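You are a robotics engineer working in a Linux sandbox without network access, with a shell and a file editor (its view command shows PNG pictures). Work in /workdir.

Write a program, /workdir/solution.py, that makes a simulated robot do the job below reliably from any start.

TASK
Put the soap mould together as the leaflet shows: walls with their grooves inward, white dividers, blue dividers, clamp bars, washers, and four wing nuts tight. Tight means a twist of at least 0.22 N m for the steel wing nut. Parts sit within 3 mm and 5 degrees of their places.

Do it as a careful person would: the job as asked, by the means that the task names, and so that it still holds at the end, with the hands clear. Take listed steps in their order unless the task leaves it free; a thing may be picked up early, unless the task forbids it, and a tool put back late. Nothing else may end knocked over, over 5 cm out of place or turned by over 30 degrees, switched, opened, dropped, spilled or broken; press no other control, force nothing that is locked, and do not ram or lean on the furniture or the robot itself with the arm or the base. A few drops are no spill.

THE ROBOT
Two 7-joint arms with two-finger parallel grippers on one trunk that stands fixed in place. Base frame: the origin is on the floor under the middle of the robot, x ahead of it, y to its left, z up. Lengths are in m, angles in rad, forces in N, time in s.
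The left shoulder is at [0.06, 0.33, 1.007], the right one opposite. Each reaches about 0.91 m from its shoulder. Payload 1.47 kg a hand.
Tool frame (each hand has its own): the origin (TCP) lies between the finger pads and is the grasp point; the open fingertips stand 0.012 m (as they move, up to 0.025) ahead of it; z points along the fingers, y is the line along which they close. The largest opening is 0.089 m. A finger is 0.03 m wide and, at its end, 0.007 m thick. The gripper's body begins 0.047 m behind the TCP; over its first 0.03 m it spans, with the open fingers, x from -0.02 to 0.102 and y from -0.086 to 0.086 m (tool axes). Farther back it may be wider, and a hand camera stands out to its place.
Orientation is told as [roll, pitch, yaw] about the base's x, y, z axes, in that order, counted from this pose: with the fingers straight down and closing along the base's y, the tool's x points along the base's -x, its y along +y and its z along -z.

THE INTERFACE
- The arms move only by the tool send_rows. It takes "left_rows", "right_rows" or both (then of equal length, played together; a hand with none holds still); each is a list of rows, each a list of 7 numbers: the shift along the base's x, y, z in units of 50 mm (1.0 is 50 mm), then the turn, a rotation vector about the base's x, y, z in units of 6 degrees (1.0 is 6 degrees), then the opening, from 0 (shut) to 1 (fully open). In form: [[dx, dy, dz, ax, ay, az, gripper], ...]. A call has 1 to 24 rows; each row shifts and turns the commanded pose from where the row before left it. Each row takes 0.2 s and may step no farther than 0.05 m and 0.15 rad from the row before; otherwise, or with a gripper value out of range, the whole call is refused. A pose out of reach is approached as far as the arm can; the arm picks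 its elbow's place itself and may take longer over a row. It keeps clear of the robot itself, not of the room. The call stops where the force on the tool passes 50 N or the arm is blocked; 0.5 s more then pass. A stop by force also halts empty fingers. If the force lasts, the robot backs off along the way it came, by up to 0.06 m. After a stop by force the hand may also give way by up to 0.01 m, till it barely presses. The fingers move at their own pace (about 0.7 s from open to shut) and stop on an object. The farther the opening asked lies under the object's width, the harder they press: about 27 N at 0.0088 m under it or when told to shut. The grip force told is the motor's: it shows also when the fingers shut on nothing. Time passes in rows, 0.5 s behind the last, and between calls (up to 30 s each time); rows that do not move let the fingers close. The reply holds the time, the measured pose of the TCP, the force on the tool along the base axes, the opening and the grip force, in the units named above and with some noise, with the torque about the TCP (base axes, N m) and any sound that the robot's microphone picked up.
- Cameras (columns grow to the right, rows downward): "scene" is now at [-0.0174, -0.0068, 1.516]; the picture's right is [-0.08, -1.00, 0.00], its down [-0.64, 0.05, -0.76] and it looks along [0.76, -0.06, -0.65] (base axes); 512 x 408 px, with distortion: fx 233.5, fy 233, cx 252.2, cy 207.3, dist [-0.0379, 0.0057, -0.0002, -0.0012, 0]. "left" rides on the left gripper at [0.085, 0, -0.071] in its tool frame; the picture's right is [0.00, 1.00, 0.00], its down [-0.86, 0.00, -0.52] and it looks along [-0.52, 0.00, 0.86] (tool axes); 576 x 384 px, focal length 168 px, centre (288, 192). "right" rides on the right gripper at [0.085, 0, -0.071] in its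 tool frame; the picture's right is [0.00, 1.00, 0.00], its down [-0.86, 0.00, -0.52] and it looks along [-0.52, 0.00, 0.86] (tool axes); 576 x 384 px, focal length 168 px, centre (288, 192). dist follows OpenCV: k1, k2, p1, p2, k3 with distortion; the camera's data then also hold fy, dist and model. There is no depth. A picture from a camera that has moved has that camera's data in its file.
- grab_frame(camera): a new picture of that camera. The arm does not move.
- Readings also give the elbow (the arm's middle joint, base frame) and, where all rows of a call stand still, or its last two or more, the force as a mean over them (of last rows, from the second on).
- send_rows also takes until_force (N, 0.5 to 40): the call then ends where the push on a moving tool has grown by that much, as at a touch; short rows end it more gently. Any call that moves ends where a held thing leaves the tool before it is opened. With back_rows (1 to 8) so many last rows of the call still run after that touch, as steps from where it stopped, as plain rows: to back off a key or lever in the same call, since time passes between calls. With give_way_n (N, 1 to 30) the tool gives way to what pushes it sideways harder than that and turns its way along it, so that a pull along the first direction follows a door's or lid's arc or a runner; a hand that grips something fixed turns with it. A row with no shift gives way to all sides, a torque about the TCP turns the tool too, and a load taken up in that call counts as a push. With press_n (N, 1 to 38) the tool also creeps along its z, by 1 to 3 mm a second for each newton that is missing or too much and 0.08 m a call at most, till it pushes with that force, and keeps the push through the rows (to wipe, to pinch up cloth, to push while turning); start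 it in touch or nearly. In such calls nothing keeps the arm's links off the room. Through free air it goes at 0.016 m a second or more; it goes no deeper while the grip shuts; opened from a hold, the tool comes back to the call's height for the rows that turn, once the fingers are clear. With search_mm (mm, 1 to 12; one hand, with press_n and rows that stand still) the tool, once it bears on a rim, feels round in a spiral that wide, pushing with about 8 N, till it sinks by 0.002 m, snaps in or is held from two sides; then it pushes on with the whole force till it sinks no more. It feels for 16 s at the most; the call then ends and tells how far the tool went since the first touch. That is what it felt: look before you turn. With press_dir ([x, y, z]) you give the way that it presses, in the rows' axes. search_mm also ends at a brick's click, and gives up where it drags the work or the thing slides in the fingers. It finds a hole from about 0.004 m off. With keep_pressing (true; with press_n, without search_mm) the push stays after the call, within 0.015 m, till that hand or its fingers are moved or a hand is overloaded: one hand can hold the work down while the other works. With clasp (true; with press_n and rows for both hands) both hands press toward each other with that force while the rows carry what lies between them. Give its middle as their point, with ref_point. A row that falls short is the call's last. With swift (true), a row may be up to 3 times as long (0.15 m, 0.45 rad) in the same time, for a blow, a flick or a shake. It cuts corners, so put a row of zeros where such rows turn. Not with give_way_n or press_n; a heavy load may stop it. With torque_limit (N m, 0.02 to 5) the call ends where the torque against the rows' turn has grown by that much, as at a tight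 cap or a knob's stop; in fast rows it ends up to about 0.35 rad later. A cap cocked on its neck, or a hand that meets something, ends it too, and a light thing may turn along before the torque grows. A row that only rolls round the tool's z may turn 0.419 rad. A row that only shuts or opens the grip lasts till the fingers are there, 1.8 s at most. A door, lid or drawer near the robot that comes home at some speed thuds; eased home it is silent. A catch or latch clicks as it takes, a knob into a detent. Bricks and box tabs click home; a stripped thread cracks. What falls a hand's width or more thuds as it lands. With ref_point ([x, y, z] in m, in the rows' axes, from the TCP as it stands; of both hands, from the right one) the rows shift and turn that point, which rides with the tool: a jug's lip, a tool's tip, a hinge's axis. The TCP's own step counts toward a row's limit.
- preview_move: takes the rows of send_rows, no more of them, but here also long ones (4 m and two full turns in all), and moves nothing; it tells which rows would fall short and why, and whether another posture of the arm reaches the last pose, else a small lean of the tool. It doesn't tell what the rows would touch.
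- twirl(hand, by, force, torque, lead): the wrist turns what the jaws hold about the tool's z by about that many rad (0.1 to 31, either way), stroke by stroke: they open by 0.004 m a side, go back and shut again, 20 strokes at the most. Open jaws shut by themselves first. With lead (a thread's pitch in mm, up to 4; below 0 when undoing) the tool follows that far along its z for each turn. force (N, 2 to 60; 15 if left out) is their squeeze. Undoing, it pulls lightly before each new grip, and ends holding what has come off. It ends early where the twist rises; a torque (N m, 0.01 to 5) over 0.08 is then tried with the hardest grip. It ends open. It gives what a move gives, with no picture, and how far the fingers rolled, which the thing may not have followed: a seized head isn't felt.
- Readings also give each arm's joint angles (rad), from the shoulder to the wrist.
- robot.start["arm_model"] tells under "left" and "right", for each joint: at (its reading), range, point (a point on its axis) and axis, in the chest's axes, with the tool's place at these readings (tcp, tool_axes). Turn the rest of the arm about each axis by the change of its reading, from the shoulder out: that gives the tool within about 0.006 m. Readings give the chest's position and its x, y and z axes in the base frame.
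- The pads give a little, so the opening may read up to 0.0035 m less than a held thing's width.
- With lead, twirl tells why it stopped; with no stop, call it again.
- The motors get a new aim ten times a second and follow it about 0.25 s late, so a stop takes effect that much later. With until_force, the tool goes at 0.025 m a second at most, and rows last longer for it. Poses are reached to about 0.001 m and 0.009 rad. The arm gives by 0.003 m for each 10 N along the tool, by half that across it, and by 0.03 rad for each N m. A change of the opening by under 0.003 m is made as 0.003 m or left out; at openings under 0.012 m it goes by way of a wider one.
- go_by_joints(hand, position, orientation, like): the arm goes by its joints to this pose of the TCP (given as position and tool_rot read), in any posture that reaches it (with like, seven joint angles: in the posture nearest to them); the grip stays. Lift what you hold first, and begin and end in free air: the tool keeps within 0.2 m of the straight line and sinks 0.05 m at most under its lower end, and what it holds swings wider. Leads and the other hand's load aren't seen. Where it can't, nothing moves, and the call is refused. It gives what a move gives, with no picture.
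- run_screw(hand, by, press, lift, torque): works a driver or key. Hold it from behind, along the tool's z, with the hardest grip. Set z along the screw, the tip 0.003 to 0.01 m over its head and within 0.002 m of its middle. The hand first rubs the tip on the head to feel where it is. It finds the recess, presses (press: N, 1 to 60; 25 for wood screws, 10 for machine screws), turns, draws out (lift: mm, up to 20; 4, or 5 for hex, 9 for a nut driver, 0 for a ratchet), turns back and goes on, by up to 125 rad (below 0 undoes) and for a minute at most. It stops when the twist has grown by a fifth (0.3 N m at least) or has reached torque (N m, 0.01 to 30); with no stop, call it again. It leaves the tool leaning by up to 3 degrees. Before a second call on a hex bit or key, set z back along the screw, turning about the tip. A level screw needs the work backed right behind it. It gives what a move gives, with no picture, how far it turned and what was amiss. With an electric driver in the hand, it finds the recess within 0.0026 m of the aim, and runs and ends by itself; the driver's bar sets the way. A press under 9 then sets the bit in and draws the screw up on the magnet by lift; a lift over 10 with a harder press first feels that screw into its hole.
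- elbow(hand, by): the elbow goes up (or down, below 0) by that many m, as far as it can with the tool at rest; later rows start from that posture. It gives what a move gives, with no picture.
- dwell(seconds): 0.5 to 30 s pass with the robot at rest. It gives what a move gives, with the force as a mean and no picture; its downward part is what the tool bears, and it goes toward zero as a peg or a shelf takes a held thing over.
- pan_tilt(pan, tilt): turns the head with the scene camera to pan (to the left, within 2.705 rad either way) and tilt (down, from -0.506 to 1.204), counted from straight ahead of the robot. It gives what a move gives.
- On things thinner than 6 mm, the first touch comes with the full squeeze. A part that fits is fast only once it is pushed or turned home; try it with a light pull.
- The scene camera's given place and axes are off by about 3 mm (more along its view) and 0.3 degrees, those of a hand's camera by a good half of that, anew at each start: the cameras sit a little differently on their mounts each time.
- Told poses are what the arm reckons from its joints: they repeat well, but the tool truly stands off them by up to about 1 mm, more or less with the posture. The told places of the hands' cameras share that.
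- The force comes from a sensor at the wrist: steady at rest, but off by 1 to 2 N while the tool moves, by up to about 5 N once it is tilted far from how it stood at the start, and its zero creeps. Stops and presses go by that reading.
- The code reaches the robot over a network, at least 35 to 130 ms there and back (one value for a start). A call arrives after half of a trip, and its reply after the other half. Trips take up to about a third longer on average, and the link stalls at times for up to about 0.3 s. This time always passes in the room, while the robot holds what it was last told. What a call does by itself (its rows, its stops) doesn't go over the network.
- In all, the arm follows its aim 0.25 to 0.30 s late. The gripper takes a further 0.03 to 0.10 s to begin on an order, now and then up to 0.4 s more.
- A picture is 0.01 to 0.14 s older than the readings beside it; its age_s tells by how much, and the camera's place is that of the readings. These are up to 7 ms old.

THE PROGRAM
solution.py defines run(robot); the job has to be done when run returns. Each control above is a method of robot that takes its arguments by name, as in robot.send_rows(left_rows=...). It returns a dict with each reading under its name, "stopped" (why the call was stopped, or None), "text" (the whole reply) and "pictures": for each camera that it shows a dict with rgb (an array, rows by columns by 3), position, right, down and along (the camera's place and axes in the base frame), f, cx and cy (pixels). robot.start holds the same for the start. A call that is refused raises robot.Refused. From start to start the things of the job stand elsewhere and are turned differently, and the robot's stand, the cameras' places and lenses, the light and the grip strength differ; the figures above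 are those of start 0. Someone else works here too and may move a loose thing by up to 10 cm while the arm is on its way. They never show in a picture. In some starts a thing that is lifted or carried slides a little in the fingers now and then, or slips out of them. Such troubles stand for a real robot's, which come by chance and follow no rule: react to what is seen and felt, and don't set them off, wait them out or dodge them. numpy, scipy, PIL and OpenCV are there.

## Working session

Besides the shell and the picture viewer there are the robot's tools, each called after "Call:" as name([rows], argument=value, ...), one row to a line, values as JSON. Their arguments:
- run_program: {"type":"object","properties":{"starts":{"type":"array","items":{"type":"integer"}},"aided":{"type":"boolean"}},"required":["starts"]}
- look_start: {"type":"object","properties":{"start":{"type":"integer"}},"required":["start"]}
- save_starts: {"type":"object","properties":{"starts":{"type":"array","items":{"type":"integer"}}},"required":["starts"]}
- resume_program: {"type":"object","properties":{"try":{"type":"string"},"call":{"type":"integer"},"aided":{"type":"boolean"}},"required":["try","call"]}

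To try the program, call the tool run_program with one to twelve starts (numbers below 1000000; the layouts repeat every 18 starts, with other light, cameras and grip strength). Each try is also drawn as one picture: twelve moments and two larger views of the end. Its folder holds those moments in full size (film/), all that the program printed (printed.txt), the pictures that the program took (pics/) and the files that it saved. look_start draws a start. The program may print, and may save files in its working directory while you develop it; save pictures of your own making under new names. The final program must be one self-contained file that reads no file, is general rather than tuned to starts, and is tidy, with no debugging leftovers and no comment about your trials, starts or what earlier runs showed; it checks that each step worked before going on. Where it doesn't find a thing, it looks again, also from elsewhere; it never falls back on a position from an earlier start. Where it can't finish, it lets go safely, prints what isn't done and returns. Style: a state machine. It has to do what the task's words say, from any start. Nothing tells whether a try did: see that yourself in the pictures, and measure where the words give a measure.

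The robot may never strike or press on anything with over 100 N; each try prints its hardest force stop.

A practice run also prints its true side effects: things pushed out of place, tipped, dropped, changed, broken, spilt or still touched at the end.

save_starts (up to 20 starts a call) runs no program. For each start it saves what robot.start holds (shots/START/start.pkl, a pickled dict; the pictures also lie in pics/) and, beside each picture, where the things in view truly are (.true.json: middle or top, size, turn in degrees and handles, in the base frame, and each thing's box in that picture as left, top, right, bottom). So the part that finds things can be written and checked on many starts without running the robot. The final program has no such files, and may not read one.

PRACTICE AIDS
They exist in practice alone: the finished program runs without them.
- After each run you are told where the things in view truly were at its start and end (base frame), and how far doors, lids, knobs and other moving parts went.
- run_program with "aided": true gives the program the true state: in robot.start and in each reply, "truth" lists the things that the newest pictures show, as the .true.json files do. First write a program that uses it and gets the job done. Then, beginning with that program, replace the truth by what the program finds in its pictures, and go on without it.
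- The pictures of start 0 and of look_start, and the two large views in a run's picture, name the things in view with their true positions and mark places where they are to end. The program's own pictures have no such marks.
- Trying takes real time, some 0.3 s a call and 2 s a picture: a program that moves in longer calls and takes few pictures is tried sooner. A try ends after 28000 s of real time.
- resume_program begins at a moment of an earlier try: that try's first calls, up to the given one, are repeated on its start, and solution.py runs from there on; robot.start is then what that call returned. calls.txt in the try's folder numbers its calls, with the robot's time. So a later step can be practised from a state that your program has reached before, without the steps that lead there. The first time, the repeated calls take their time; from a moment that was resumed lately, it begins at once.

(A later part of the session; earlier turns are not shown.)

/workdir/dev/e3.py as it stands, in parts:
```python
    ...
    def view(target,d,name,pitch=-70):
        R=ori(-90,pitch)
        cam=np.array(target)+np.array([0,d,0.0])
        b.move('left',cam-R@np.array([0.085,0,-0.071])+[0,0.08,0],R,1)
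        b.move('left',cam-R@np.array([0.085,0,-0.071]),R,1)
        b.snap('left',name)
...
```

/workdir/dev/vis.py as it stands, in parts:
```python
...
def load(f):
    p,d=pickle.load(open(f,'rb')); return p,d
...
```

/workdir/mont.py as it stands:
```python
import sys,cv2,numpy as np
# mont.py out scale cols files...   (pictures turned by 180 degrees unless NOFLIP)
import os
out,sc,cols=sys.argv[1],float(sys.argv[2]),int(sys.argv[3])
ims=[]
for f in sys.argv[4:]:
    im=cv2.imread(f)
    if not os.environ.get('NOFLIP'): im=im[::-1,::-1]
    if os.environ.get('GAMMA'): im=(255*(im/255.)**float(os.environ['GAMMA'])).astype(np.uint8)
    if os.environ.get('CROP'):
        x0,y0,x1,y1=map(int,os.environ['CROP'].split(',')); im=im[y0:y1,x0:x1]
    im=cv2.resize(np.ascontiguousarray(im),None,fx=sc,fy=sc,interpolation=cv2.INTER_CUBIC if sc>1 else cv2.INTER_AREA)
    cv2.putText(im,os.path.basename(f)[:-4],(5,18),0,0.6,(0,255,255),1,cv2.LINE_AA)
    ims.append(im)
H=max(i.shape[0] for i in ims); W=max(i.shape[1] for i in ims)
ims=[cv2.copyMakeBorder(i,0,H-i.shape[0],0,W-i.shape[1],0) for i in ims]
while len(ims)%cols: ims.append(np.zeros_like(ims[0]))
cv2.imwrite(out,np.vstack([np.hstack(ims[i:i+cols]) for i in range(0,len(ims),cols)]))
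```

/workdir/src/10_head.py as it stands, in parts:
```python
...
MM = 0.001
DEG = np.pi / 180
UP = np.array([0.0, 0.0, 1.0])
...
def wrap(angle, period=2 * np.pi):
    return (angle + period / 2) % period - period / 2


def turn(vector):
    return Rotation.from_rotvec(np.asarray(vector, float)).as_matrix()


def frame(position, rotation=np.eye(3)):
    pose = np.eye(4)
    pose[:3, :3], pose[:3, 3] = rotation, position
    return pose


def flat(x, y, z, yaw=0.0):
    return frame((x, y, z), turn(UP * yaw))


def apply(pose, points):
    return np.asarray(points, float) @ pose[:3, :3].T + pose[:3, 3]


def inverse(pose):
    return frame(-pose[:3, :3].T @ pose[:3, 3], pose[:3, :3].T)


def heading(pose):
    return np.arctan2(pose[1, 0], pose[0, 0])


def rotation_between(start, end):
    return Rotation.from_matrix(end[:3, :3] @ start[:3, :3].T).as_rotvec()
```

View /workdir/tmp/a.png

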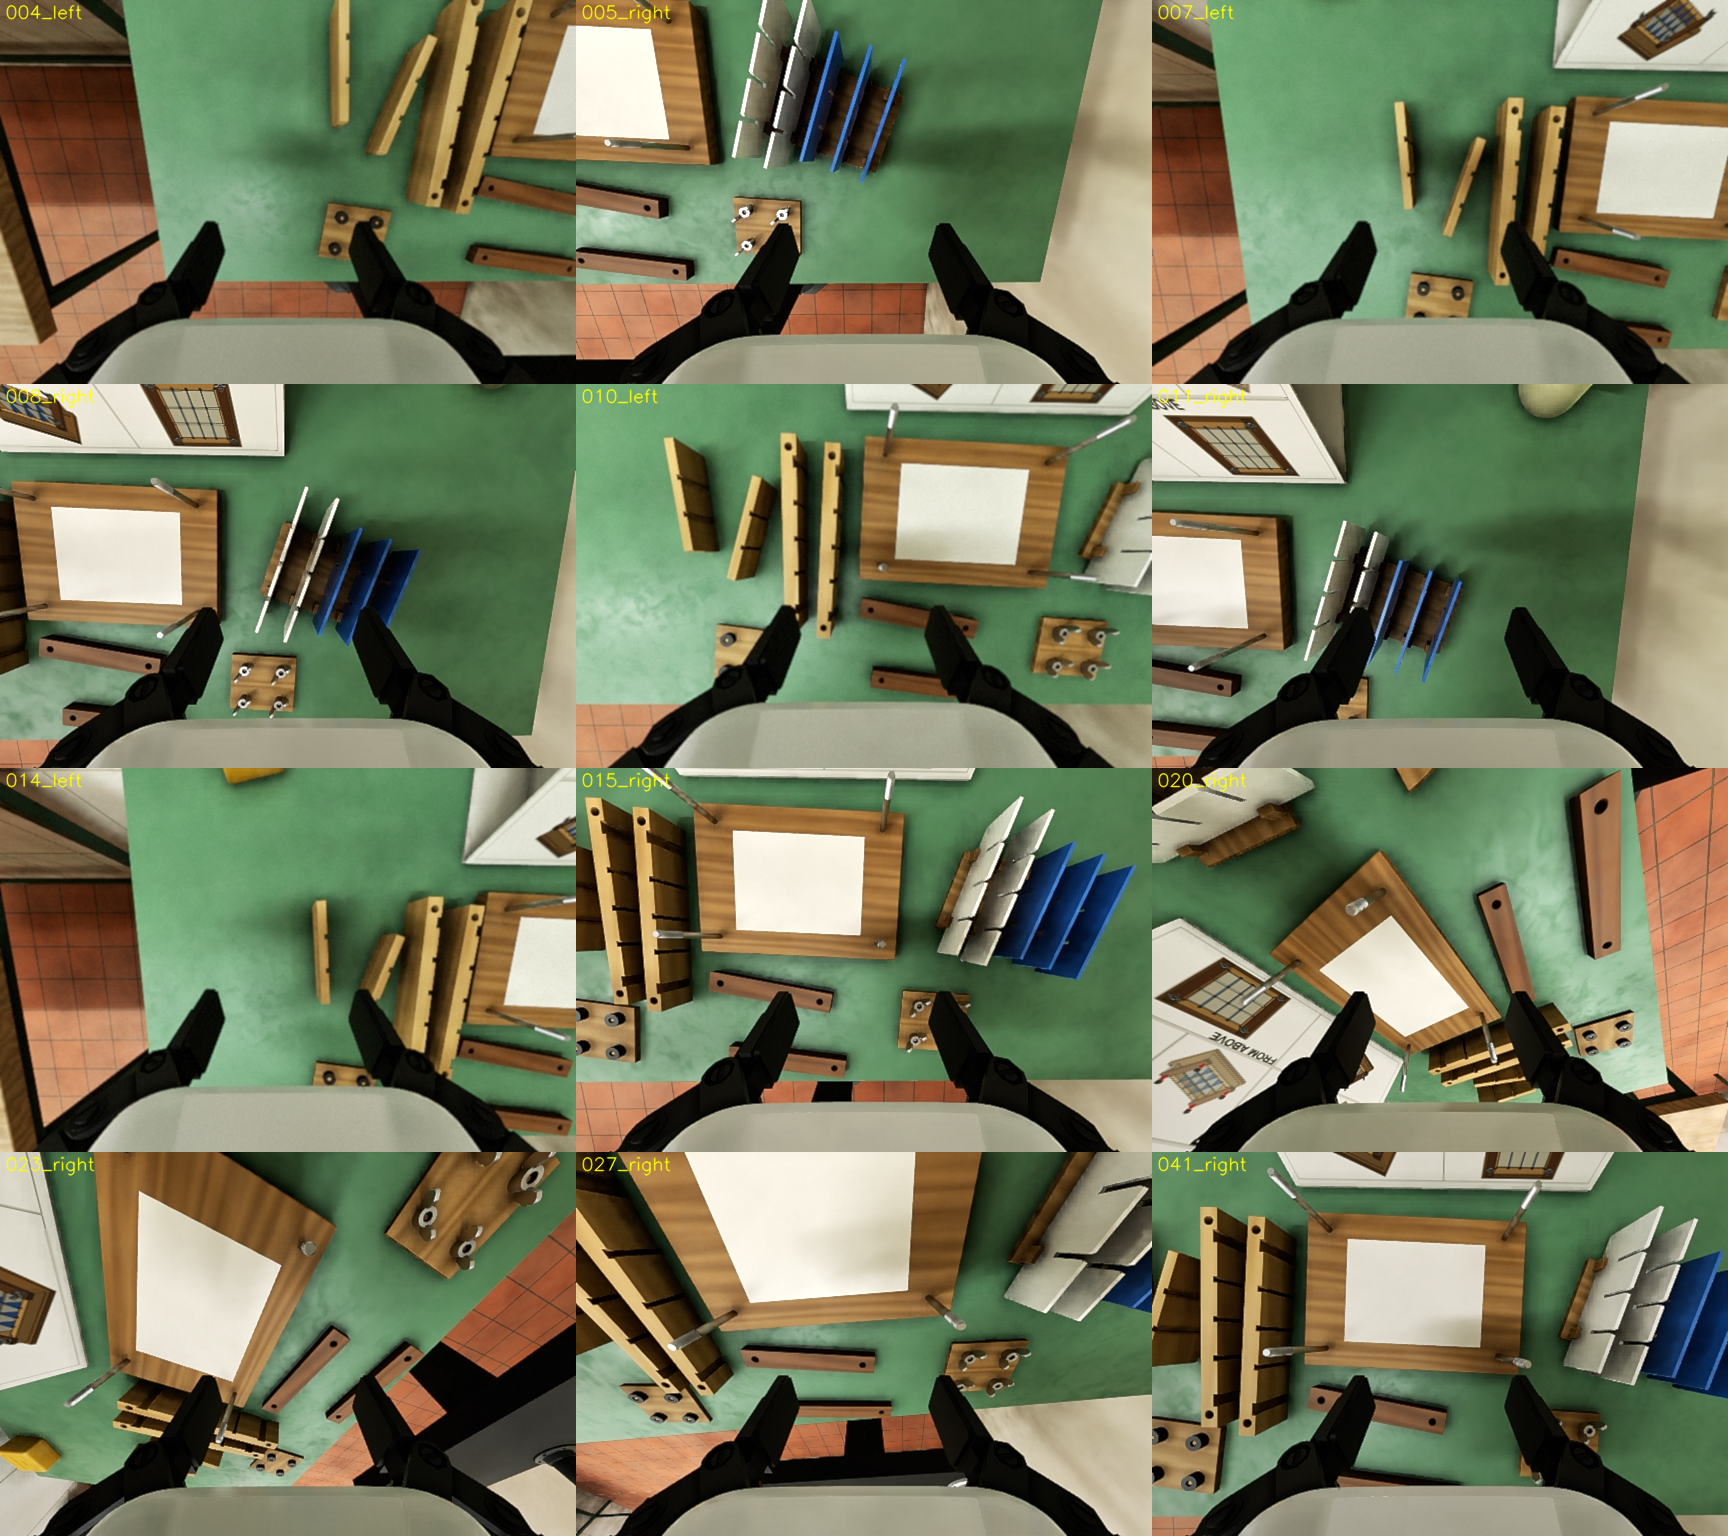

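```bash
cd /workdir; ls runs/003_start0 runs/004_start0 | tr '\n' ' '; NOFLIP=1 GAMMA=0.6 python mont.py tmp/a.png 1 3 $(ls runs/003_start0/f[0-9]*.png | sort -V) runs/004_start0/n1.png runs/004_start0/n3.png runs/004_start0/d1.png runs/004_start0/w1.png; cat runs/006_start18/printed.txt | head -c 1500
```

```text
runs/003_start0: calls.txt f0.pkl f0.png f10.pkl f10.png f100.pkl f100.png f20.pkl f20.png f30.pkl f30.png f45.pkl f45.png f70.pkl f70.png film film.png pics printed.txt s1.pkl s1.png s2.pkl s2.png s3.pkl s3.png s4.pkl s4.png solution.py  runs/004_start0: calls.txt d0.pkl d0.png d1.pkl d1.png d2.pkl d2.png d3.pkl d3.png d4.pkl d4.png film film.png n0.pkl n0.png n1.pkl n1.png n2.pkl n2.png n3.pkl n3.png n4.pkl n4.png n5.pkl n5.png n6.pkl n6.png p1.pkl p1.png p2.pkl p2.png pics printed.txt solution.py v0.pkl v0.png v1.pkl v1.png v2.pkl v2.png v3.pkl v3.png v4.pkl v4.png w2.pkl w2.png w3.pkl w3.png w4.pkl w4.png [ WARN:0@0.089] global loadsave.cpp:275 findDecoder imread_('runs/004_start0/w1.png'): can't open/read file: check file path/integrity
Traceback (most recent call last):
  File "/workdir/mont.py", line 9, in <module>
    if os.environ.get('GAMMA'): im=(255*(im/255.)**float(os.environ['GAMMA'])).astype(np.uint8)
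                                         ~~^~~~~
TypeError: unsupported operand type(s) for /: 'NoneType' and 'float'
```

View /workdir/tmp/a.png

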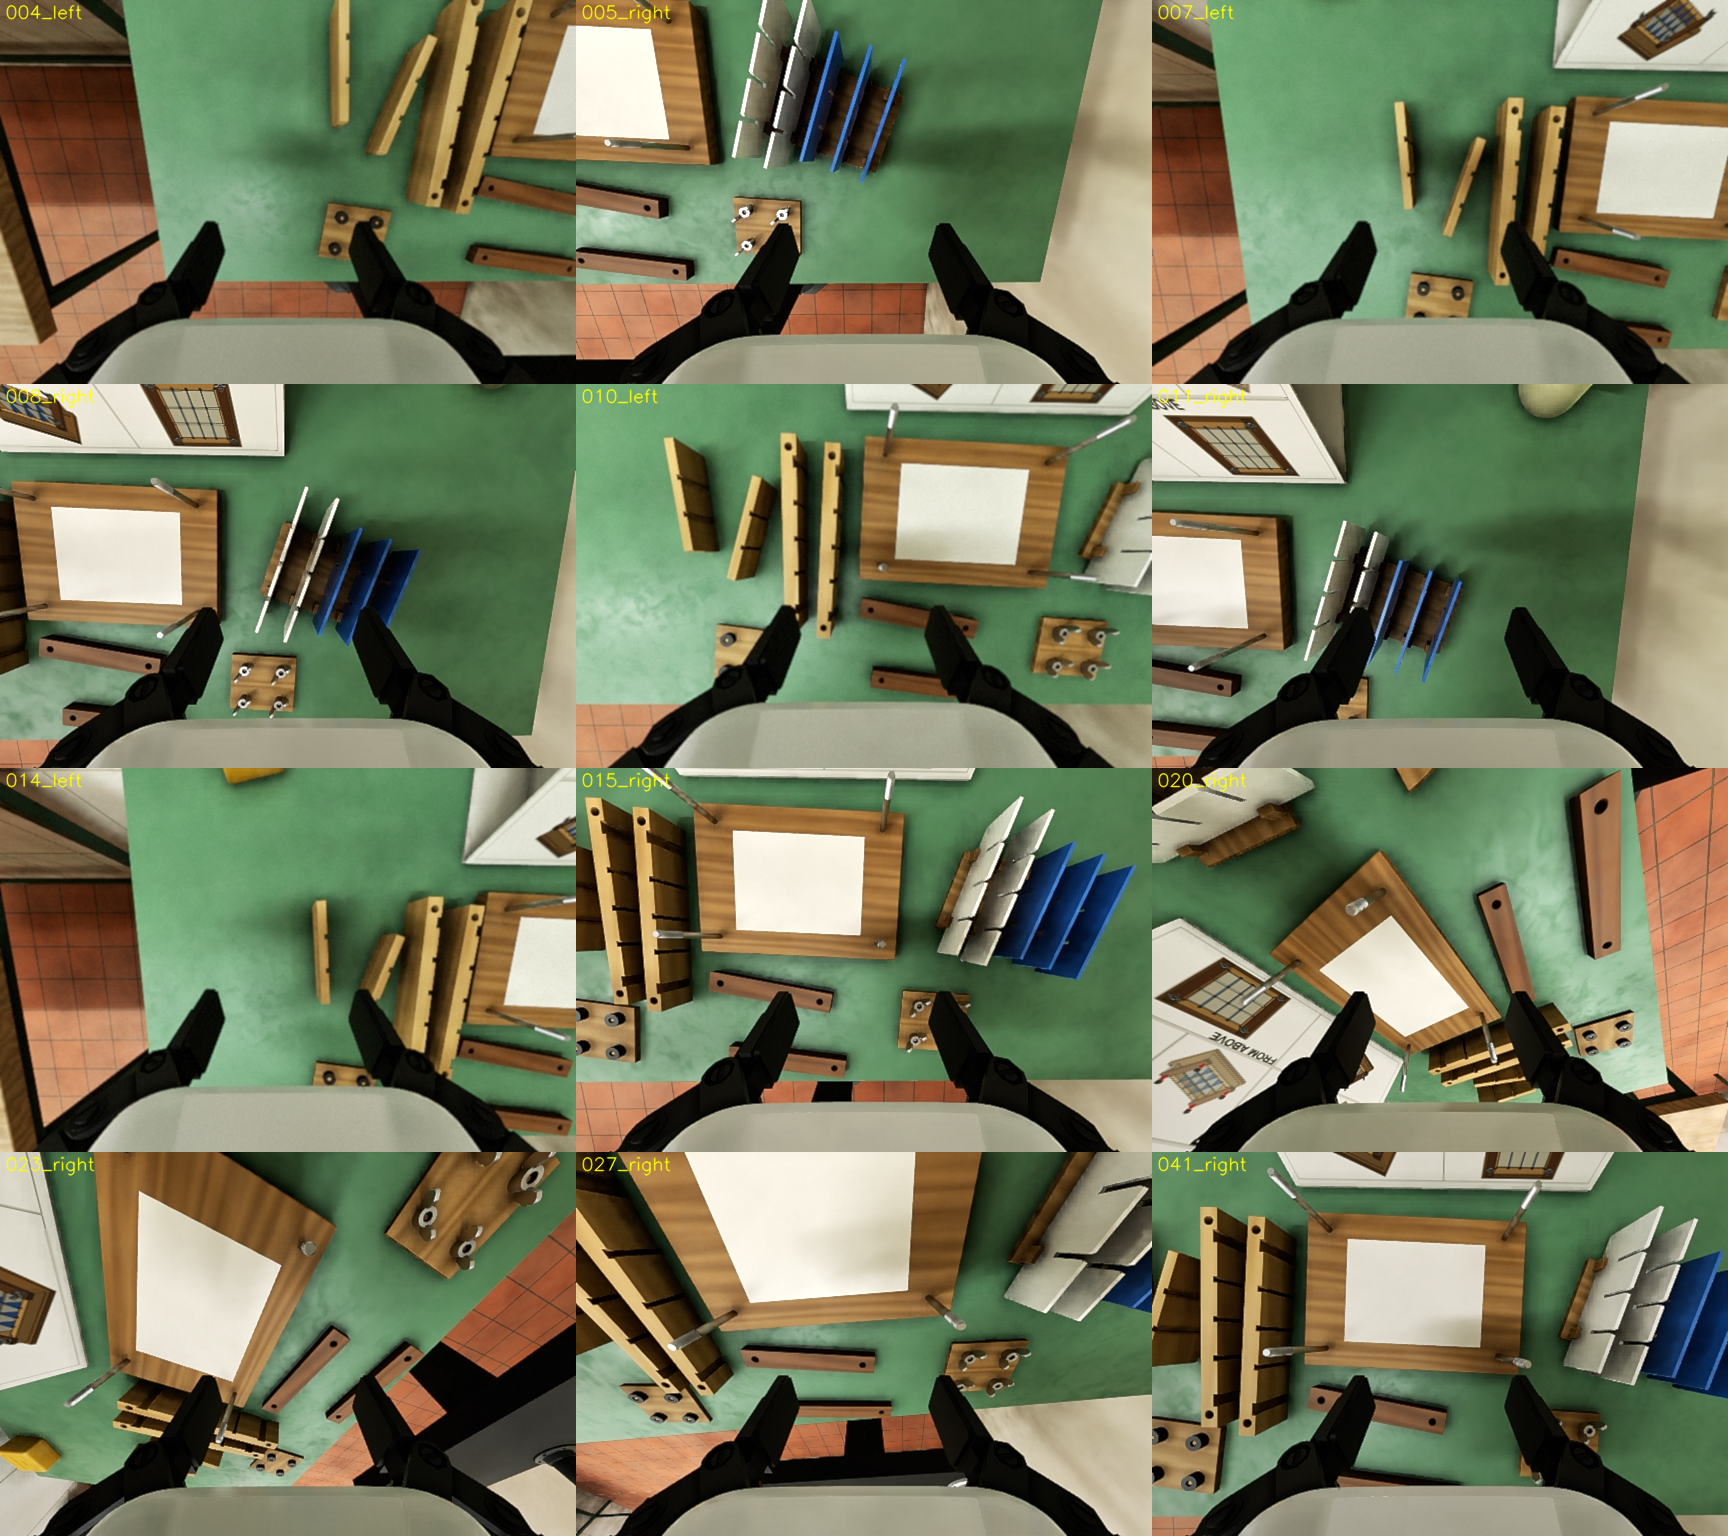

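```bash
cd /workdir; NOFLIP=1 GAMMA=0.6 python mont.py tmp/b.png 0.9 3 $(ls runs/003_start0/f[0-9]*.png | sort -V) runs/004_start0/n2.png runs/004_start0/n3.png runs/004_start0/d2.png runs/004_start0/w3.png runs/003_start0/s2.png && echo ok
```

```text
ok
```

View /workdir/tmp/b.png

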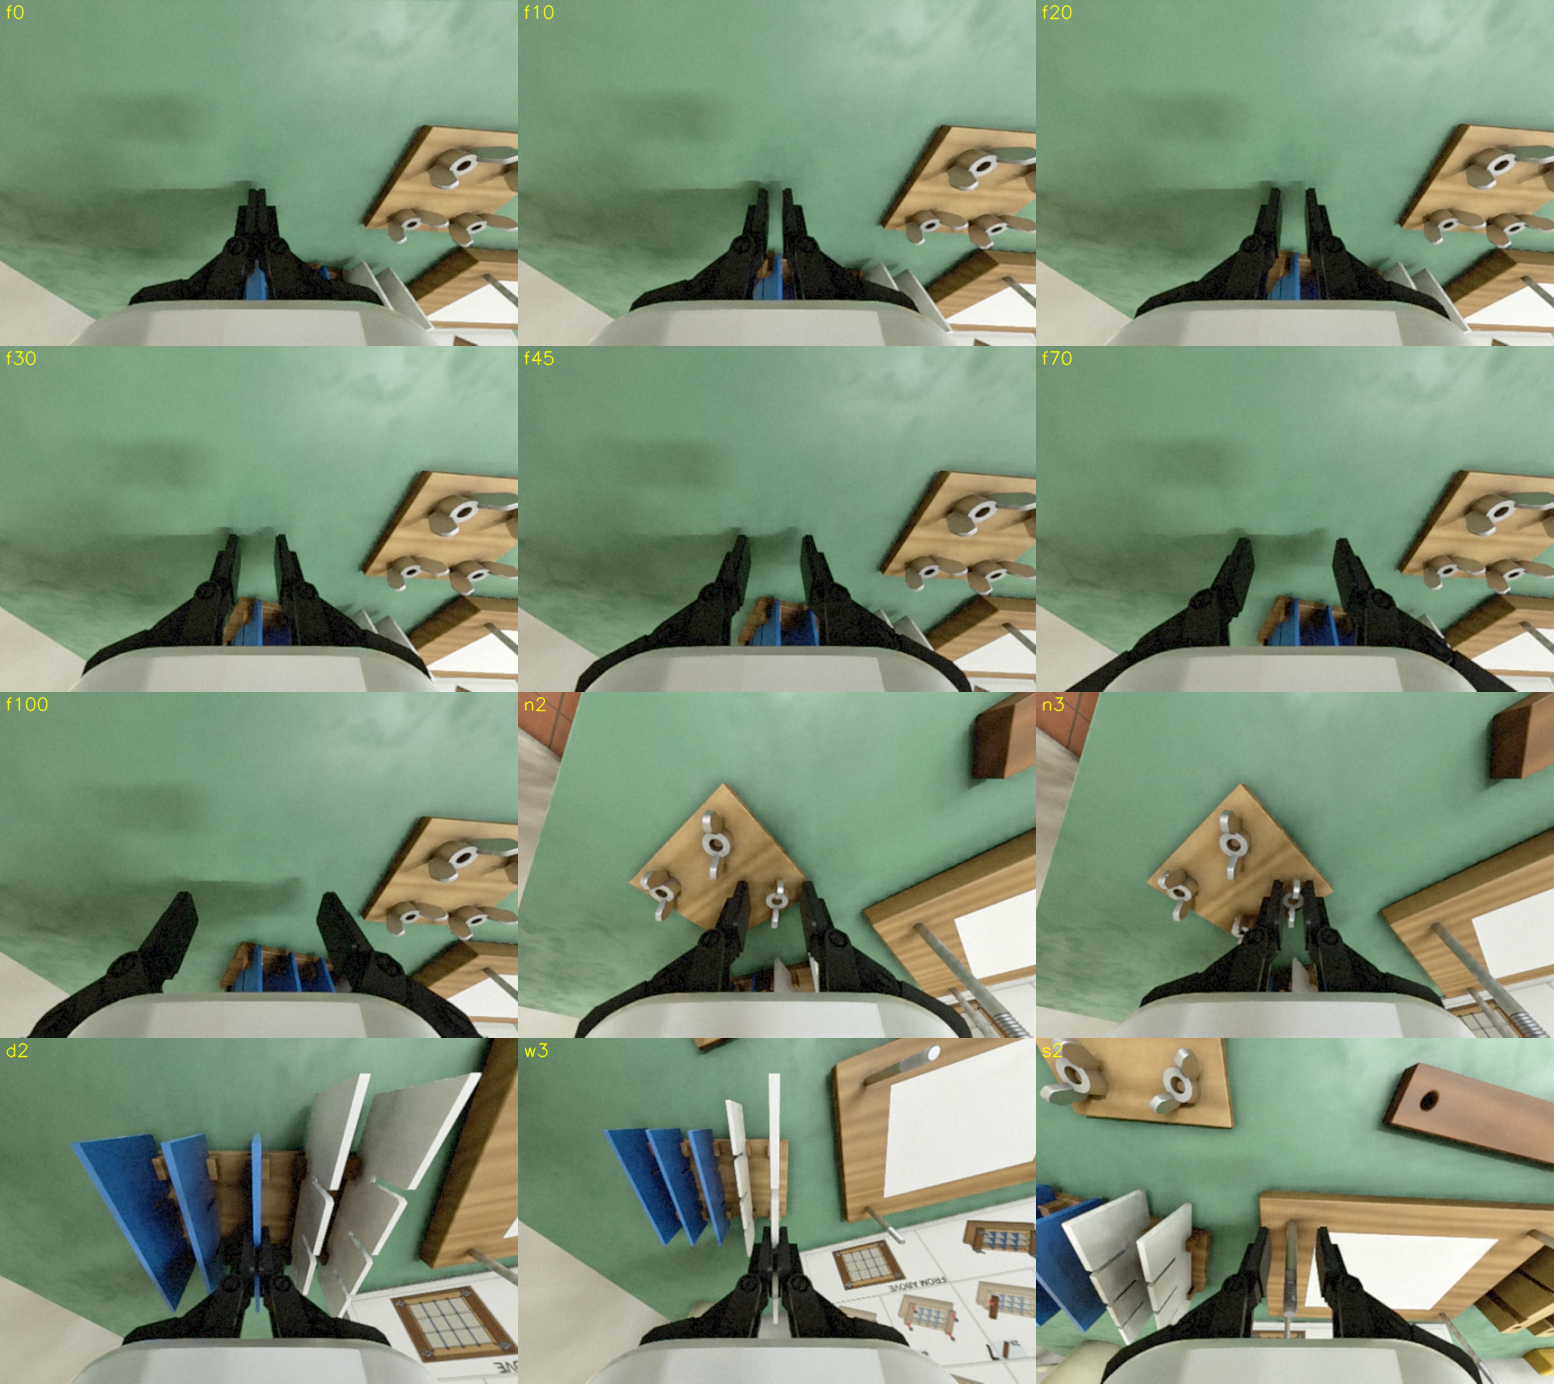

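```bash
cd /workdir; cat > tmp/f.py <<'E'
import pickle,numpy as np,cv2
for n in (0,30,45,70,100):
    p,d=pickle.load(open(f'runs/003_start0/f{n}.pkl','rb'))
    m=(cv2.GaussianBlur(p['rgb'],(0,0),1).max(2)<32)
    m[:,288:]=0
    rows=np.where(m.any(1))[0]
    s=f'{n} w={d.get("right_width")} tip {rows.min()} '
    for v in (rows.min()+2,232,250,270,290,310,330,350,380):
        u=np.where(m[v])[0]
        s+=f'| {v}:{286.5-u.min():.0f},{286.5-u.max():.0f} ' if len(u) else f'| {v}:- '
    print(s)
E
python tmp/f.py; python - <<'E'
import pickle
v=pickle.load(open('/workdir/runs/006_start18/views.pkl','rb'))
print({k:(x if k!='rgb' else x.shape) for k,x in v[0]['pic'].items()})
E
for s in 0 1 9 16; do python - <<E
import json,glob
T={}
for f in glob.glob('/workdir/shots/$s/pics/*.true.json'):
    for t in json.load(open(f))['things']: T[(t['name'],tuple(t['centre']))]=t
print($s,[(t['name'],t['centre'][:2],t['yaw']) for t in T.values() if 'base' in t['name'] or 'nut' in t['name'] or 'board' in t['name']], set(t['name'] for t in T.values()))
E
done
```

```text
0 w=None tip 209 | 211:10,-0 | 232:22,-0 | 250:24,-0 | 270:36,-0 | 290:52,-0 | 310:78,12 | 330:140,14 | 350:- | 380:- 
30 w=None tip 209 | 211:34,24 | 232:46,20 | 250:50,22 | 270:68,24 | 290:88,4 | 310:114,14 | 330:158,28 | 350:188,174 | 380:- 
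45 w=None tip 209 | 211:44,34 | 232:56,28 | 250:64,30 | 270:82,34 | 290:102,2 | 310:130,12 | 330:162,26 | 350:200,174 | 380:222,212 
70 w=None tip 213 | 215:62,48 | 232:72,46 | 250:84,46 | 270:100,52 | 290:118,0 | 310:150,14 | 330:174,26 | 350:202,174 | 380:248,212 
100 w=None tip 221 | 223:88,76 | 232:96,72 | 250:108,68 | 270:122,74 | 290:146,2 | 310:168,14 | 330:194,26 | 350:226,174 | 380:252,212 
{'position': array([0.6595, 0.4203, 1.0198]), 'right': array([ 0.0035, -1.    ,  0.0041]), 'down': array([-0.9815, -0.0027,  0.1915]), 'along': array([-0.1915, -0.0047, -0.9815]), 'f': 167.9, 'cx': 288.0, 'cy': 192.0, 'age_s': 0.027, 'rgb': (384, 576, 3)}
0 [('mould base', [0.763, -0.046], -93.0)] {'clamp bar', 'short mould wall', 'long mould wall', 'thick washer', 'long white divider', 'mould base', 'short blue divider'}
1 [('mould base', [0.755, -0.035], -100.0)] {'long mould wall', 'short mould wall', 'long white divider', 'clamp bar', 'short blue divider', 'mould base', 'thick washer'}
9 [('mould base', [0.722, -0.045], -91.0)] {'thick washer', 'short mould wall', 'long white divider', 'clamp bar', 'long mould wall', 'short blue divider', 'mould base'}
16 [('mould base', [0.774, -0.055], -82.0)] {'clamp bar', 'long white divider', 'thick washer', 'long mould wall', 'short mould wall', 'short blue divider', 'mould base'}
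```

```bash
cd /workdir; cat > src/30_shapes.py <<'E'


# --------------------------------------------------------------------------- the parts' shapes

TABLE = 0.74
BOARD_TOP = TABLE + 8 * MM      # the rack's floor and the boards that carry washers and nuts
BASE_HEIGHT, STUD_HEIGHT = 18 * MM, 99 * MM
STUDS = [(118, 80), (-118, 80), (118, -80), (-118, -80)]


def rectangle(length, width, middle=0.0, notches=(), depth=0.0):
    """Corners, anticlockwise; notches (place, width) are cut into the +y side."""
    left, right, side = middle - length / 2, middle + length / 2, width / 2
    corners = [(left, -side), (right, -side), (right, side)]
    for place, gap in sorted(notches, reverse=True):
        corners += [(place + gap / 2, side), (place + gap / 2, side - depth),
                    (place - gap / 2, side - depth), (place - gap / 2, side)]
    return corners + [(left, side)]


def outline(corners, z, tone=0):
    """Points on the rim of a level face, as rows (x, y, z, outward x, outward y, tone), in mm."""
    rows = []
    for start, end in zip(np.array(corners, float), np.roll(corners, -1, axis=0)):
        length = np.linalg.norm(end - start)
        along = (end - start) / length
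        margin = min(2.5, 0.4 * length)
        for distance in np.linspace(margin, length - margin, int(np.clip(length / 5, 3, 24))):
            rows.append([*(start + along * distance), z, along[1], -along[0], tone])
    return rows


def circle(x, y, z, diameter, hole=False, tone=0, angles=range(0, 360, 20)):
    side = -1 if hole else 1
    return [[x + c * diameter / 2, y + s * diameter / 2, z, side * c, side * s, tone]
            for c, s in ((np.cos(angle * DEG), np.sin(angle * DEG)) for angle in angles)]


class Shape:
    """A kind of part: its size, the rims of its upper faces and the boxes that it fills."""

    def __init__(self, name, size, rims, colour, boxes=None):
        self.name, self.size, self.colour = name, np.array(size) * MM, colour
        rims = np.array(rims, float)
        self.points = rims[:, :3] * MM
        self.outward = np.pad(rims[:, 3:5], ((0, 0), (0, 1)))
        self.tones = rims[:, 5].astype(int)
        self.boxes = np.array(boxes or [((0, 0, size[2] / 2), size)], float) * MM


BASE = Shape("base", (296, 208, 18), outline(rectangle(296, 208), 18) + outline(rectangle(188, 140), 18, tone=1), "white",
             [((0, 0, 9), (296, 208, 18))] + [((x, y, 58.5), (8, 8, 81)) for x, y in STUDS])
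LONG_WALL = Shape("long wall", (268, 20, 45),
                  outline(rectangle(268, 20, 0, [(100, 15), (48, 7.5), (0, 7.5), (-48, 7.5), (-100, 15)], 5), 45)
                  + circle(118, 0, 45, 11, hole=True) + circle(-118, 0, 45, 11, hole=True), "wood")
SHORT_WALL = Shape("short wall", (148, 12, 45), outline(rectangle(148, 12, 0, [(24, 7.5), (-24, 7.5)], 4), 45), "wood")
WHITE_DIVIDER = Shape("white divider", (194, 4, 55),
                      [row for length, middle in ((46, -74), (42, -24), (42, 24), (46, 74))
                       for row in outline(rectangle(length, 4, middle), 55)], "white")
BLUE_DIVIDER = Shape("blue divider", (148, 4, 55), outline(rectangle(148, 4), 55), "blue")
BAR = Shape("clamp bar", (196, 32, 15), outline(rectangle(196, 32), 15)
            + circle(80, 0, 15, 10, hole=True) + circle(-80, 0, 15, 10, hole=True), "wood")
E
cat > src/40_view.py <<'E'


# --------------------------------------------------------------------------- pictures

# One finger's outline in the hand camera, (pixels from the middle column, row), for four openings.
FINGER_OUTLINES = {
    0.000: [(0, 209), (10, 209), (23, 229), (37, 268), (78, 306), (142, 323), (160, 384), (0, 384), (0, 290), (0, 235)],
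    0.040: [(33, 209), (44, 209), (57, 229), (84, 268), (130, 304), (188, 330), (228, 384), (38, 384), (34, 290), (28, 235)],
    0.062: [(48, 213), (61, 213), (73, 230), (102, 268), (150, 302), (195, 333), (252, 384), (75, 384), (55, 296), (44, 240)],
    0.089: [(75, 221), (87, 221), (97, 232), (124, 268), (170, 300), (218, 335), (262, 384), (110, 384), (88, 312), (66, 251)]}
HAND_OUTLINE = [(0, 316), (115, 316), (170, 340), (225, 384), (0, 384)]


def hand_mask(opening, shape, margin=5):
    outlines = np.array(list(FINGER_OUTLINES.values()), float)
    finger = np.apply_along_axis(lambda values: np.interp(opening, list(FINGER_OUTLINES), values), 0, outlines)
    mask = np.zeros(shape, np.uint8)
    for corners, side in itertools.product((finger, np.array(HAND_OUTLINE)), (1, -1)):
        cv2.fillPoly(mask, [np.int32(corners * (side, 1) + (shape[1] / 2, 0))], 1)
    return cv2.dilate(mask, np.ones((2 * margin + 1,) * 2, np.uint8)) > 0


class View:
    """A picture of a hand camera, with the camera's place."""

    def __init__(self, picture, opening, correction=np.eye(4)):
        self.image = cv2.GaussianBlur(np.asarray(picture["rgb"], np.float32), (0, 0), 0.5)
        axes = np.array([picture["right"], picture["down"], picture["along"]]).T
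        self.told = frame(picture["position"], Rotation.from_matrix(axes).as_matrix())
        self.pose = self.told @ correction
        self.focal, self.centre = picture["f"], np.array([picture["cx"], picture["cy"]]) - 0.5
        self.clear = np.float32(~hand_mask(opening, self.image.shape[:2]))
        self.clear[:2], self.clear[-2:], self.clear[:, :2], self.clear[:, -2:] = 0, 0, 0, 0

    def project(self, points):
        local = apply(inverse(self.pose), points)
        return local[..., :2] / np.maximum(local[..., 2:], 1e-4) * self.focal + self.centre

    def sample(self, pixels, image=None):
        """The image's values at a table of pixels."""
        pixels = np.clip(pixels, -9, 9999).astype(np.float32)
        return cv2.remap(self.image if image is None else image, pixels[..., 0], pixels[..., 1], cv2.INTER_LINEAR)

    def sees(self, points, solids):
        """Which points lie neither behind the hand nor behind one of the (shape, pose) solids."""
        seen = self.sample(self.project(points)[None], self.clear)[0] > 0.99
        for shape, pose in solids:
            into = inverse(pose)
            ends = apply(into, points)
            rays = apply(into, self.pose[:3, 3]) - ends
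            rays /= np.linalg.norm(rays, axis=1, keepdims=True)
            rays[np.abs(rays) < 1e-9] = 1e-9
            for middle, size in shape.boxes:
                reach = size / 2 + (1.0 * MM, 1.0 * MM, 0.0)
                near, far = (middle - reach - ends) / rays, (middle + reach - ends) / rays
                enter, leave = np.minimum(near, far).max(axis=1), np.maximum(near, far).min(axis=1)
                seen &= (leave < enter) | (leave < 2 * MM)
        return seen


# --------------------------------------------------------------------------- fitting a shape to edges

PROFILE_STEP = 0.25
RESTING = np.array([4 * MM, 4 * MM, 0, 0, 0, 3 * DEG])      # how far a pose may be off, in the part's own axes


def nudge(change):
    return frame(change[:3], turn(change[3:]))


class Rim:
    """A shape's visible rim points in one view, and the edge strength across the rim at each."""

    def __init__(self, view, shape, pose, solids, reach):
        self.index = np.flatnonzero(view.sees(apply(pose, shape.points), solids))
        points, outward = shape.points[self.index], shape.outward[self.index]
        self.offsets = np.arange(-reach, reach + 0.01, PROFILE_STEP)
        self.strength, self.slope = np.zeros((0, len(self.offsets))), np.zeros((0, 6))
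        if not len(points):
            return

        def moved(by):
            return (view.project(apply(pose, points + 1e-5 * by)) - self.pixels) / 1e-5

        self.pixels = view.project(apply(pose, points))
        normal = moved(np.cross(UP, outward))[:, ::-1] * (1, -1)
        normal *= np.sign(np.sum(normal * moved(outward), axis=1, keepdims=True)) / np.linalg.norm(normal, axis=1, keepdims=True)
        gradient = np.stack([np.sum(normal * moved(axis), axis=1) for axis in np.eye(3)], axis=1)
        self.normal, self.slope = normal, np.hstack([gradient, np.cross(points, gradient)])

        def colours(offsets):
            return view.sample(self.pixels[:, None] + offsets[None, :, None] * normal[:, None])

        own = view.sample(view.project(apply(pose, points - 2 * MM * outward))[None])[0]
        for tone in np.unique(shape.tones[self.index]):
            group = shape.tones[self.index] == tone
            own[group] = np.median(own[group], axis=0)
        inner = np.linalg.norm(colours(self.offsets - 1.5) - own[:, None], axis=2)
        outer = np.linalg.norm(colours(self.offsets + 1.5) - own[:, None], axis=2)
        self.contrast = np.linalg.norm(colours(self.offsets + 0.6) - colours(self.offsets - 0.6), axis=2)
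        leaves_face = np.clip(0.5 + (outer - inner) / (outer + inner + 10), 0, 1)
        self.strength = leaves_face * self.contrast / (self.contrast + 15)

    def edges(self, spread):
        """Each point's offset to its likeliest edge, in pixels, and how sure that edge is."""
        if not len(self.strength):
            return np.zeros(0), np.zeros(0)
        before, here, after = self.contrast[:, :-2], self.contrast[:, 1:-1], self.contrast[:, 2:]
        merit = ((here >= before) & (here > after)) * self.strength[:, 1:-1]
        best = np.argmax(merit * np.exp(-0.5 * (self.offsets[1:-1] / spread) ** 2), axis=1)
        pick = (np.arange(len(best)), best)
        bend = np.minimum(before[pick] + after[pick] - 2 * here[pick], -1e-6)
        fraction = np.clip(0.5 * (before[pick] - after[pick]) / bend, -0.5, 0.5)
        return self.offsets[best + 1] + fraction * PROFILE_STEP, merit[pick]


def best_shift(rims, slack):
    """Search the level shifts and turns within the slack for the one that meets most edges."""
    slope, strength = np.vstack([rim.slope for rim in rims]), np.vstack([rim.strength for rim in rims])
    steps = np.linspace(-1, 1, 11)
    trials = np.array([(x, y, 0, 0, 0, yaw) for x in steps for y in steps for yaw in steps])
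    scores = -0.01 * np.sum(trials ** 2, axis=1)
    strength = np.pad(ndimage.gaussian_filter1d(strength, 2, axis=1), ((0, 0), (1, 1)))
    for direction in (slope[:, 0] ** 2 > slope[:, 1] ** 2, slope[:, 0] ** 2 <= slope[:, 1] ** 2):
        columns = np.rint((trials * slack) @ slope[direction].T / PROFILE_STEP).astype(int) + strength.shape[1] // 2
        found = strength[np.flatnonzero(direction), np.clip(columns, 0, strength.shape[1] - 1)]
        scores += found.sum(axis=1) / (direction.sum() + 0.1 * len(slope) + 1)
    return trials[np.argmax(scores)] * slack


class Fit:
    """A shape's pose as its rims show it. quality: the share of the visible rim that lies on edges."""

    def __init__(self, views, shape, pose, solids=(), slack=RESTING, search=True):
        def look(reach):
            return [Rim(view, shape, pose, [*solids, (shape, pose)], reach) for view in views]

        guess, free = pose, slack > 0
        if search:
            pose = pose @ nudge(best_shift(look(10), slack))
        for spread in (2.0, 1.2, 0.8, 0.6, 0.6):
            self.rims = look(4)
            offsets, sureness = np.hstack([rim.edges(spread) for rim in self.rims])
            slope = np.vstack([rim.slope for rim in self.rims])[:, free]
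            weights = sureness / (1 + (offsets / spread) ** 2) ** 2
            drift = np.r_[apply(inverse(guess), pose[:3, 3]), guess[:3, :3].T @ rotation_between(guess, pose)]
            information = slope.T @ (weights[:, None] * slope) + np.diag(slack[free] ** -2)
            change = np.zeros(6)
            change[free] = np.linalg.solve(information, slope.T @ (weights * offsets) - drift[free] / slack[free] ** 2)
            pose = pose @ nudge(change)
        on_edge = (np.abs(offsets) < 0.9) & (sureness > 0.25)
        self.pose, self.count, self.quality = pose, len(offsets), on_edge.sum() / max(len(offsets), 1)
        self.doubt = np.zeros(6)
        self.doubt[free] = np.sqrt(np.diag(np.linalg.inv(information)))
E
cat > dev/tools.py <<'E'
import glob,pickle,json,os,sys
_src=''.join(open(f).read() for f in sorted(glob.glob('/workdir/src/*.py')))
exec(compile(_src,'src','exec'),globals())
np.set_printoptions(precision=2,suppress=True,linewidth=180)
SH={'mould base':'BASE','long mould wall':'LONG_WALL','short mould wall':'SHORT_WALL','long white divider':'WHITE_DIVIDER','short blue divider':'BLUE_DIVIDER','clamp bar':'BAR','thick washer':'WASHER'}
def truth(start):
    T={}
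    for f in glob.glob(f'/workdir/shots/{start%18}/pics/*.true.json'):
        for t in json.load(open(f))['things']: T[(t['name'],tuple(t['centre']))]=t
    return [(globals()[SH[t['name']]],flat(*t['centre'][:2],t['foot_top_z'][0],t['yaw']*DEG)) for t in T.values() if SH.get(t['name']) in globals()]
def overlay(view,items,scale=3,solids=(),crop=None,gamma=0.75):
    im=np.uint8(255*(np.clip(view.image,0,255)[...,::-1]/255)**gamma)
    im=cv2.resize(im,None,fx=scale,fy=scale,interpolation=cv2.INTER_CUBIC)
    for shape,pose in items:
        P=apply(pose,shape.points); seen=view.sees(P,[s for s in solids if s[1] is not pose])
        for uv in view.project(P[seen]) if seen.any() else []:
            cv2.circle(im,tuple(np.int32(np.round(((uv+0.5)*scale-0.5)*8))),8,(255,0,255),-1,cv2.LINE_AA,3)
    if crop: im=im[crop[1]*scale:crop[3]*scale,crop[0]*scale:crop[2]*scale]
    return im
def show(pose): return f'({pose[0,3]*1000:.1f},{pose[1,3]*1000:.1f},{pose[2,3]*1000:.1f} yaw {heading(pose)/DEG:.2f} tilt {np.arccos(min(1,pose[2,2]))/DEG:.2f})'
def tile(ims,cols):
    H=max(i.shape[0] for i in ims); W=max(i.shape[1] for i in ims)
    ims=[cv2.copyMakeBorder(i,0,H-i.shape[0],0,W-i.shape[1],0) for i in ims]
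    while len(ims)%cols: ims.append(np.zeros_like(ims[0]))
    return np.vstack([np.hstack(ims[i:i+cols]) for i in range(0,len(ims),cols)])
E
cat > tmp/t1.py <<'E'
exec(open('/workdir/dev/tools.py').read())
import time
for start in (18,19):
    D=pickle.load(open(f'runs/006_start{start}/views.pkl','rb'))
    T=truth(start)
    for side in ('left','right'):
        V=[View(d['pic'],d['width']) for d in D[:8] if d['side']==side]
        for shape,pose in T:
            t=time.time()
            f=Fit(V,shape,pose,[s for s in T if s[1] is not pose])
            print(start,side,shape.name,(f.pose[:2,3]-pose[:2,3])*1000,f'{wrap(heading(f.pose)-heading(pose))/DEG:.2f} q={f.quality:.2f} n={f.count}',f.doubt[:2]*1000,f'{time.time()-t:.2f}s')
E
python tmp/t1.py
```

```text
18 left base [-0.58  1.38] 0.10 q=0.97 n=450 [0.15 0.14] 0.06s
18 left long wall [-1.42  1.01] -0.24 q=0.46 n=509 [0.19 0.19] 0.06s
18 left short wall [-1.86  1.07] 0.98 q=0.53 n=260 [0.31 0.23] 0.04s
18 left clamp bar [1.63 4.8 ] 0.14 q=0.75 n=174 [0.64 0.29] 0.03s
18 left long wall [-1.37  2.29] -0.00 q=0.71 n=475 [0.17 0.14] 0.05s
18 left short wall [-1.42  1.65] -0.38 q=0.67 n=287 [0.27 0.17] 0.04s
18 left clamp bar [1.2  5.04] -0.01 q=0.81 n=272 [0.43 0.2 ] 0.04s
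18 left white divider [-1.44  0.29] 0.14 q=0.57 n=14 [2.22 2.62] 0.02s
18 left white divider [0. 0.] 0.00 q=0.00 n=0 [4. 4.] 0.02s
18 left blue divider [0. 0.] 0.00 q=0.00 n=0 [4. 4.] 0.02s
18 left blue divider [ 0. -0.] 0.00 q=0.00 n=0 [4. 4.] 0.01s
18 left blue divider [0. 0.] 0.00 q=0.00 n=0 [4. 4.] 0.01s
18 right base [0.41 5.51] 0.28 q=0.42 n=571 [0.21 0.17] 0.06s
18 right long wall [-0.86 -4.04] 2.53 q=0.28 n=153 [0.39 0.47] 0.03s
18 right short wall [0. 0.] 0.00 q=0.00 n=0 [4. 4.] 0.02s
18 right clamp bar [-3.99  5.05] 0.13 q=0.68 n=154 [0.48 0.28] 0.03s
18 right long wall [-0.51 -0.39] 1.74 q=0.25 n=155 [0.41 0.46] 0.03s
18 right short wall [0. 0.] 0.00 q=0.00 n=0 [4. 4.] 0.02s
18 right clamp bar [-2.62  5.13] -0.04 q=0.73 n=255 [0.35 0.22] 0.04s
18 right white divider [-0.48 -0.67] 0.16 q=0.61 n=345 [0.27 0.17] 0.04s
18 right white divider [-0.19 -0.64] 0.16 q=0.57 n=312 [0.26 0.16] 0.04s
18 right blue divider [-0.11  0.92] 0.18 q=0.44 n=195 [0.6  0.21] 0.03s
18 right blue divider [0.42 0.7 ] 0.09 q=0.62 n=197 [0.48 0.19] 0.03s
18 right blue divider [ 0.48 -0.14] 0.13 q=0.53 n=193 [0.62 0.19] 0.03s
19 left base [1.42 2.38] -0.04 q=0.67 n=492 [0.17 0.2 ] 0.06s
19 left long wall [-0.95 -0.22] 0.56 q=0.31 n=491 [0.25 0.23] 0.06s
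19 left short wall [ 0.25 -0.89] 0.12 q=0.33 n=232 [0.33 0.27] 0.04s
19 left clamp bar [4.47 6.24] 1.04 q=0.75 n=201 [0.48 0.28] 0.04s
19 left long wall [-0.32  0.87] 0.31 q=0.48 n=496 [0.22 0.17] 0.06s
19 left short wall [-1.59  0.17] -0.00 q=0.62 n=233 [0.31 0.19] 0.04s
19 left clamp bar [3.18 5.09] 1.03 q=0.64 n=259 [0.43 0.24] 0.04s
19 left white divider [1.   0.42] -0.69 q=0.40 n=10 [2.19 2.94] 0.02s
19 left white divider [0. 0.] 0.00 q=0.00 n=0 [4. 4.] 0.02s
19 left blue divider [0. 0.] 0.00 q=0.00 n=0 [4. 4.] 0.01s
19 left blue divider [0. 0.] 0.00 q=0.00 n=0 [4. 4.] 0.01s
19 left blue divider [-0.  0.] 0.00 q=0.00 n=0 [4. 4.] 0.02s
19 right base [2.79 2.86] -0.65 q=0.49 n=560 [0.21 0.16] 0.06s
19 right long wall [2.09 3.01] -0.58 q=0.79 n=150 [0.4  0.18] 0.03s
19 right short wall [ 3.36 -3.72] 2.24 q=0.41 n=29 [0.82 2.03] 0.02s
19 right clamp bar [-0.5   3.97] -0.04 q=0.88 n=170 [0.42 0.24] 0.03s
19 right long wall [ 0.45 -0.92] 0.18 q=0.30 n=155 [0.35 0.41] 0.03s
19 right short wall [0. 0.] 0.00 q=0.00 n=0 [4. 4.] 0.02s
19 right clamp bar [-0.    3.25] 0.24 q=0.87 n=253 [0.34 0.2 ] 0.04s
19 right white divider [ 0.56 -0.22] -0.87 q=0.53 n=344 [0.21 0.16] 0.04s
19 right white divider [ 0.33 -0.7 ] -0.73 q=0.49 n=321 [0.22 0.16] 0.04s
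19 right blue divider [-0.03 -1.35] -0.14 q=0.65 n=199 [0.54 0.2 ] 0.03s
19 right blue divider [-0.4  -1.12] -0.66 q=0.84 n=209 [0.44 0.16] 0.03s
19 right blue divider [-0.4  -2.15] -0.58 q=0.95 n=192 [0.45 0.16] 0.03s
```

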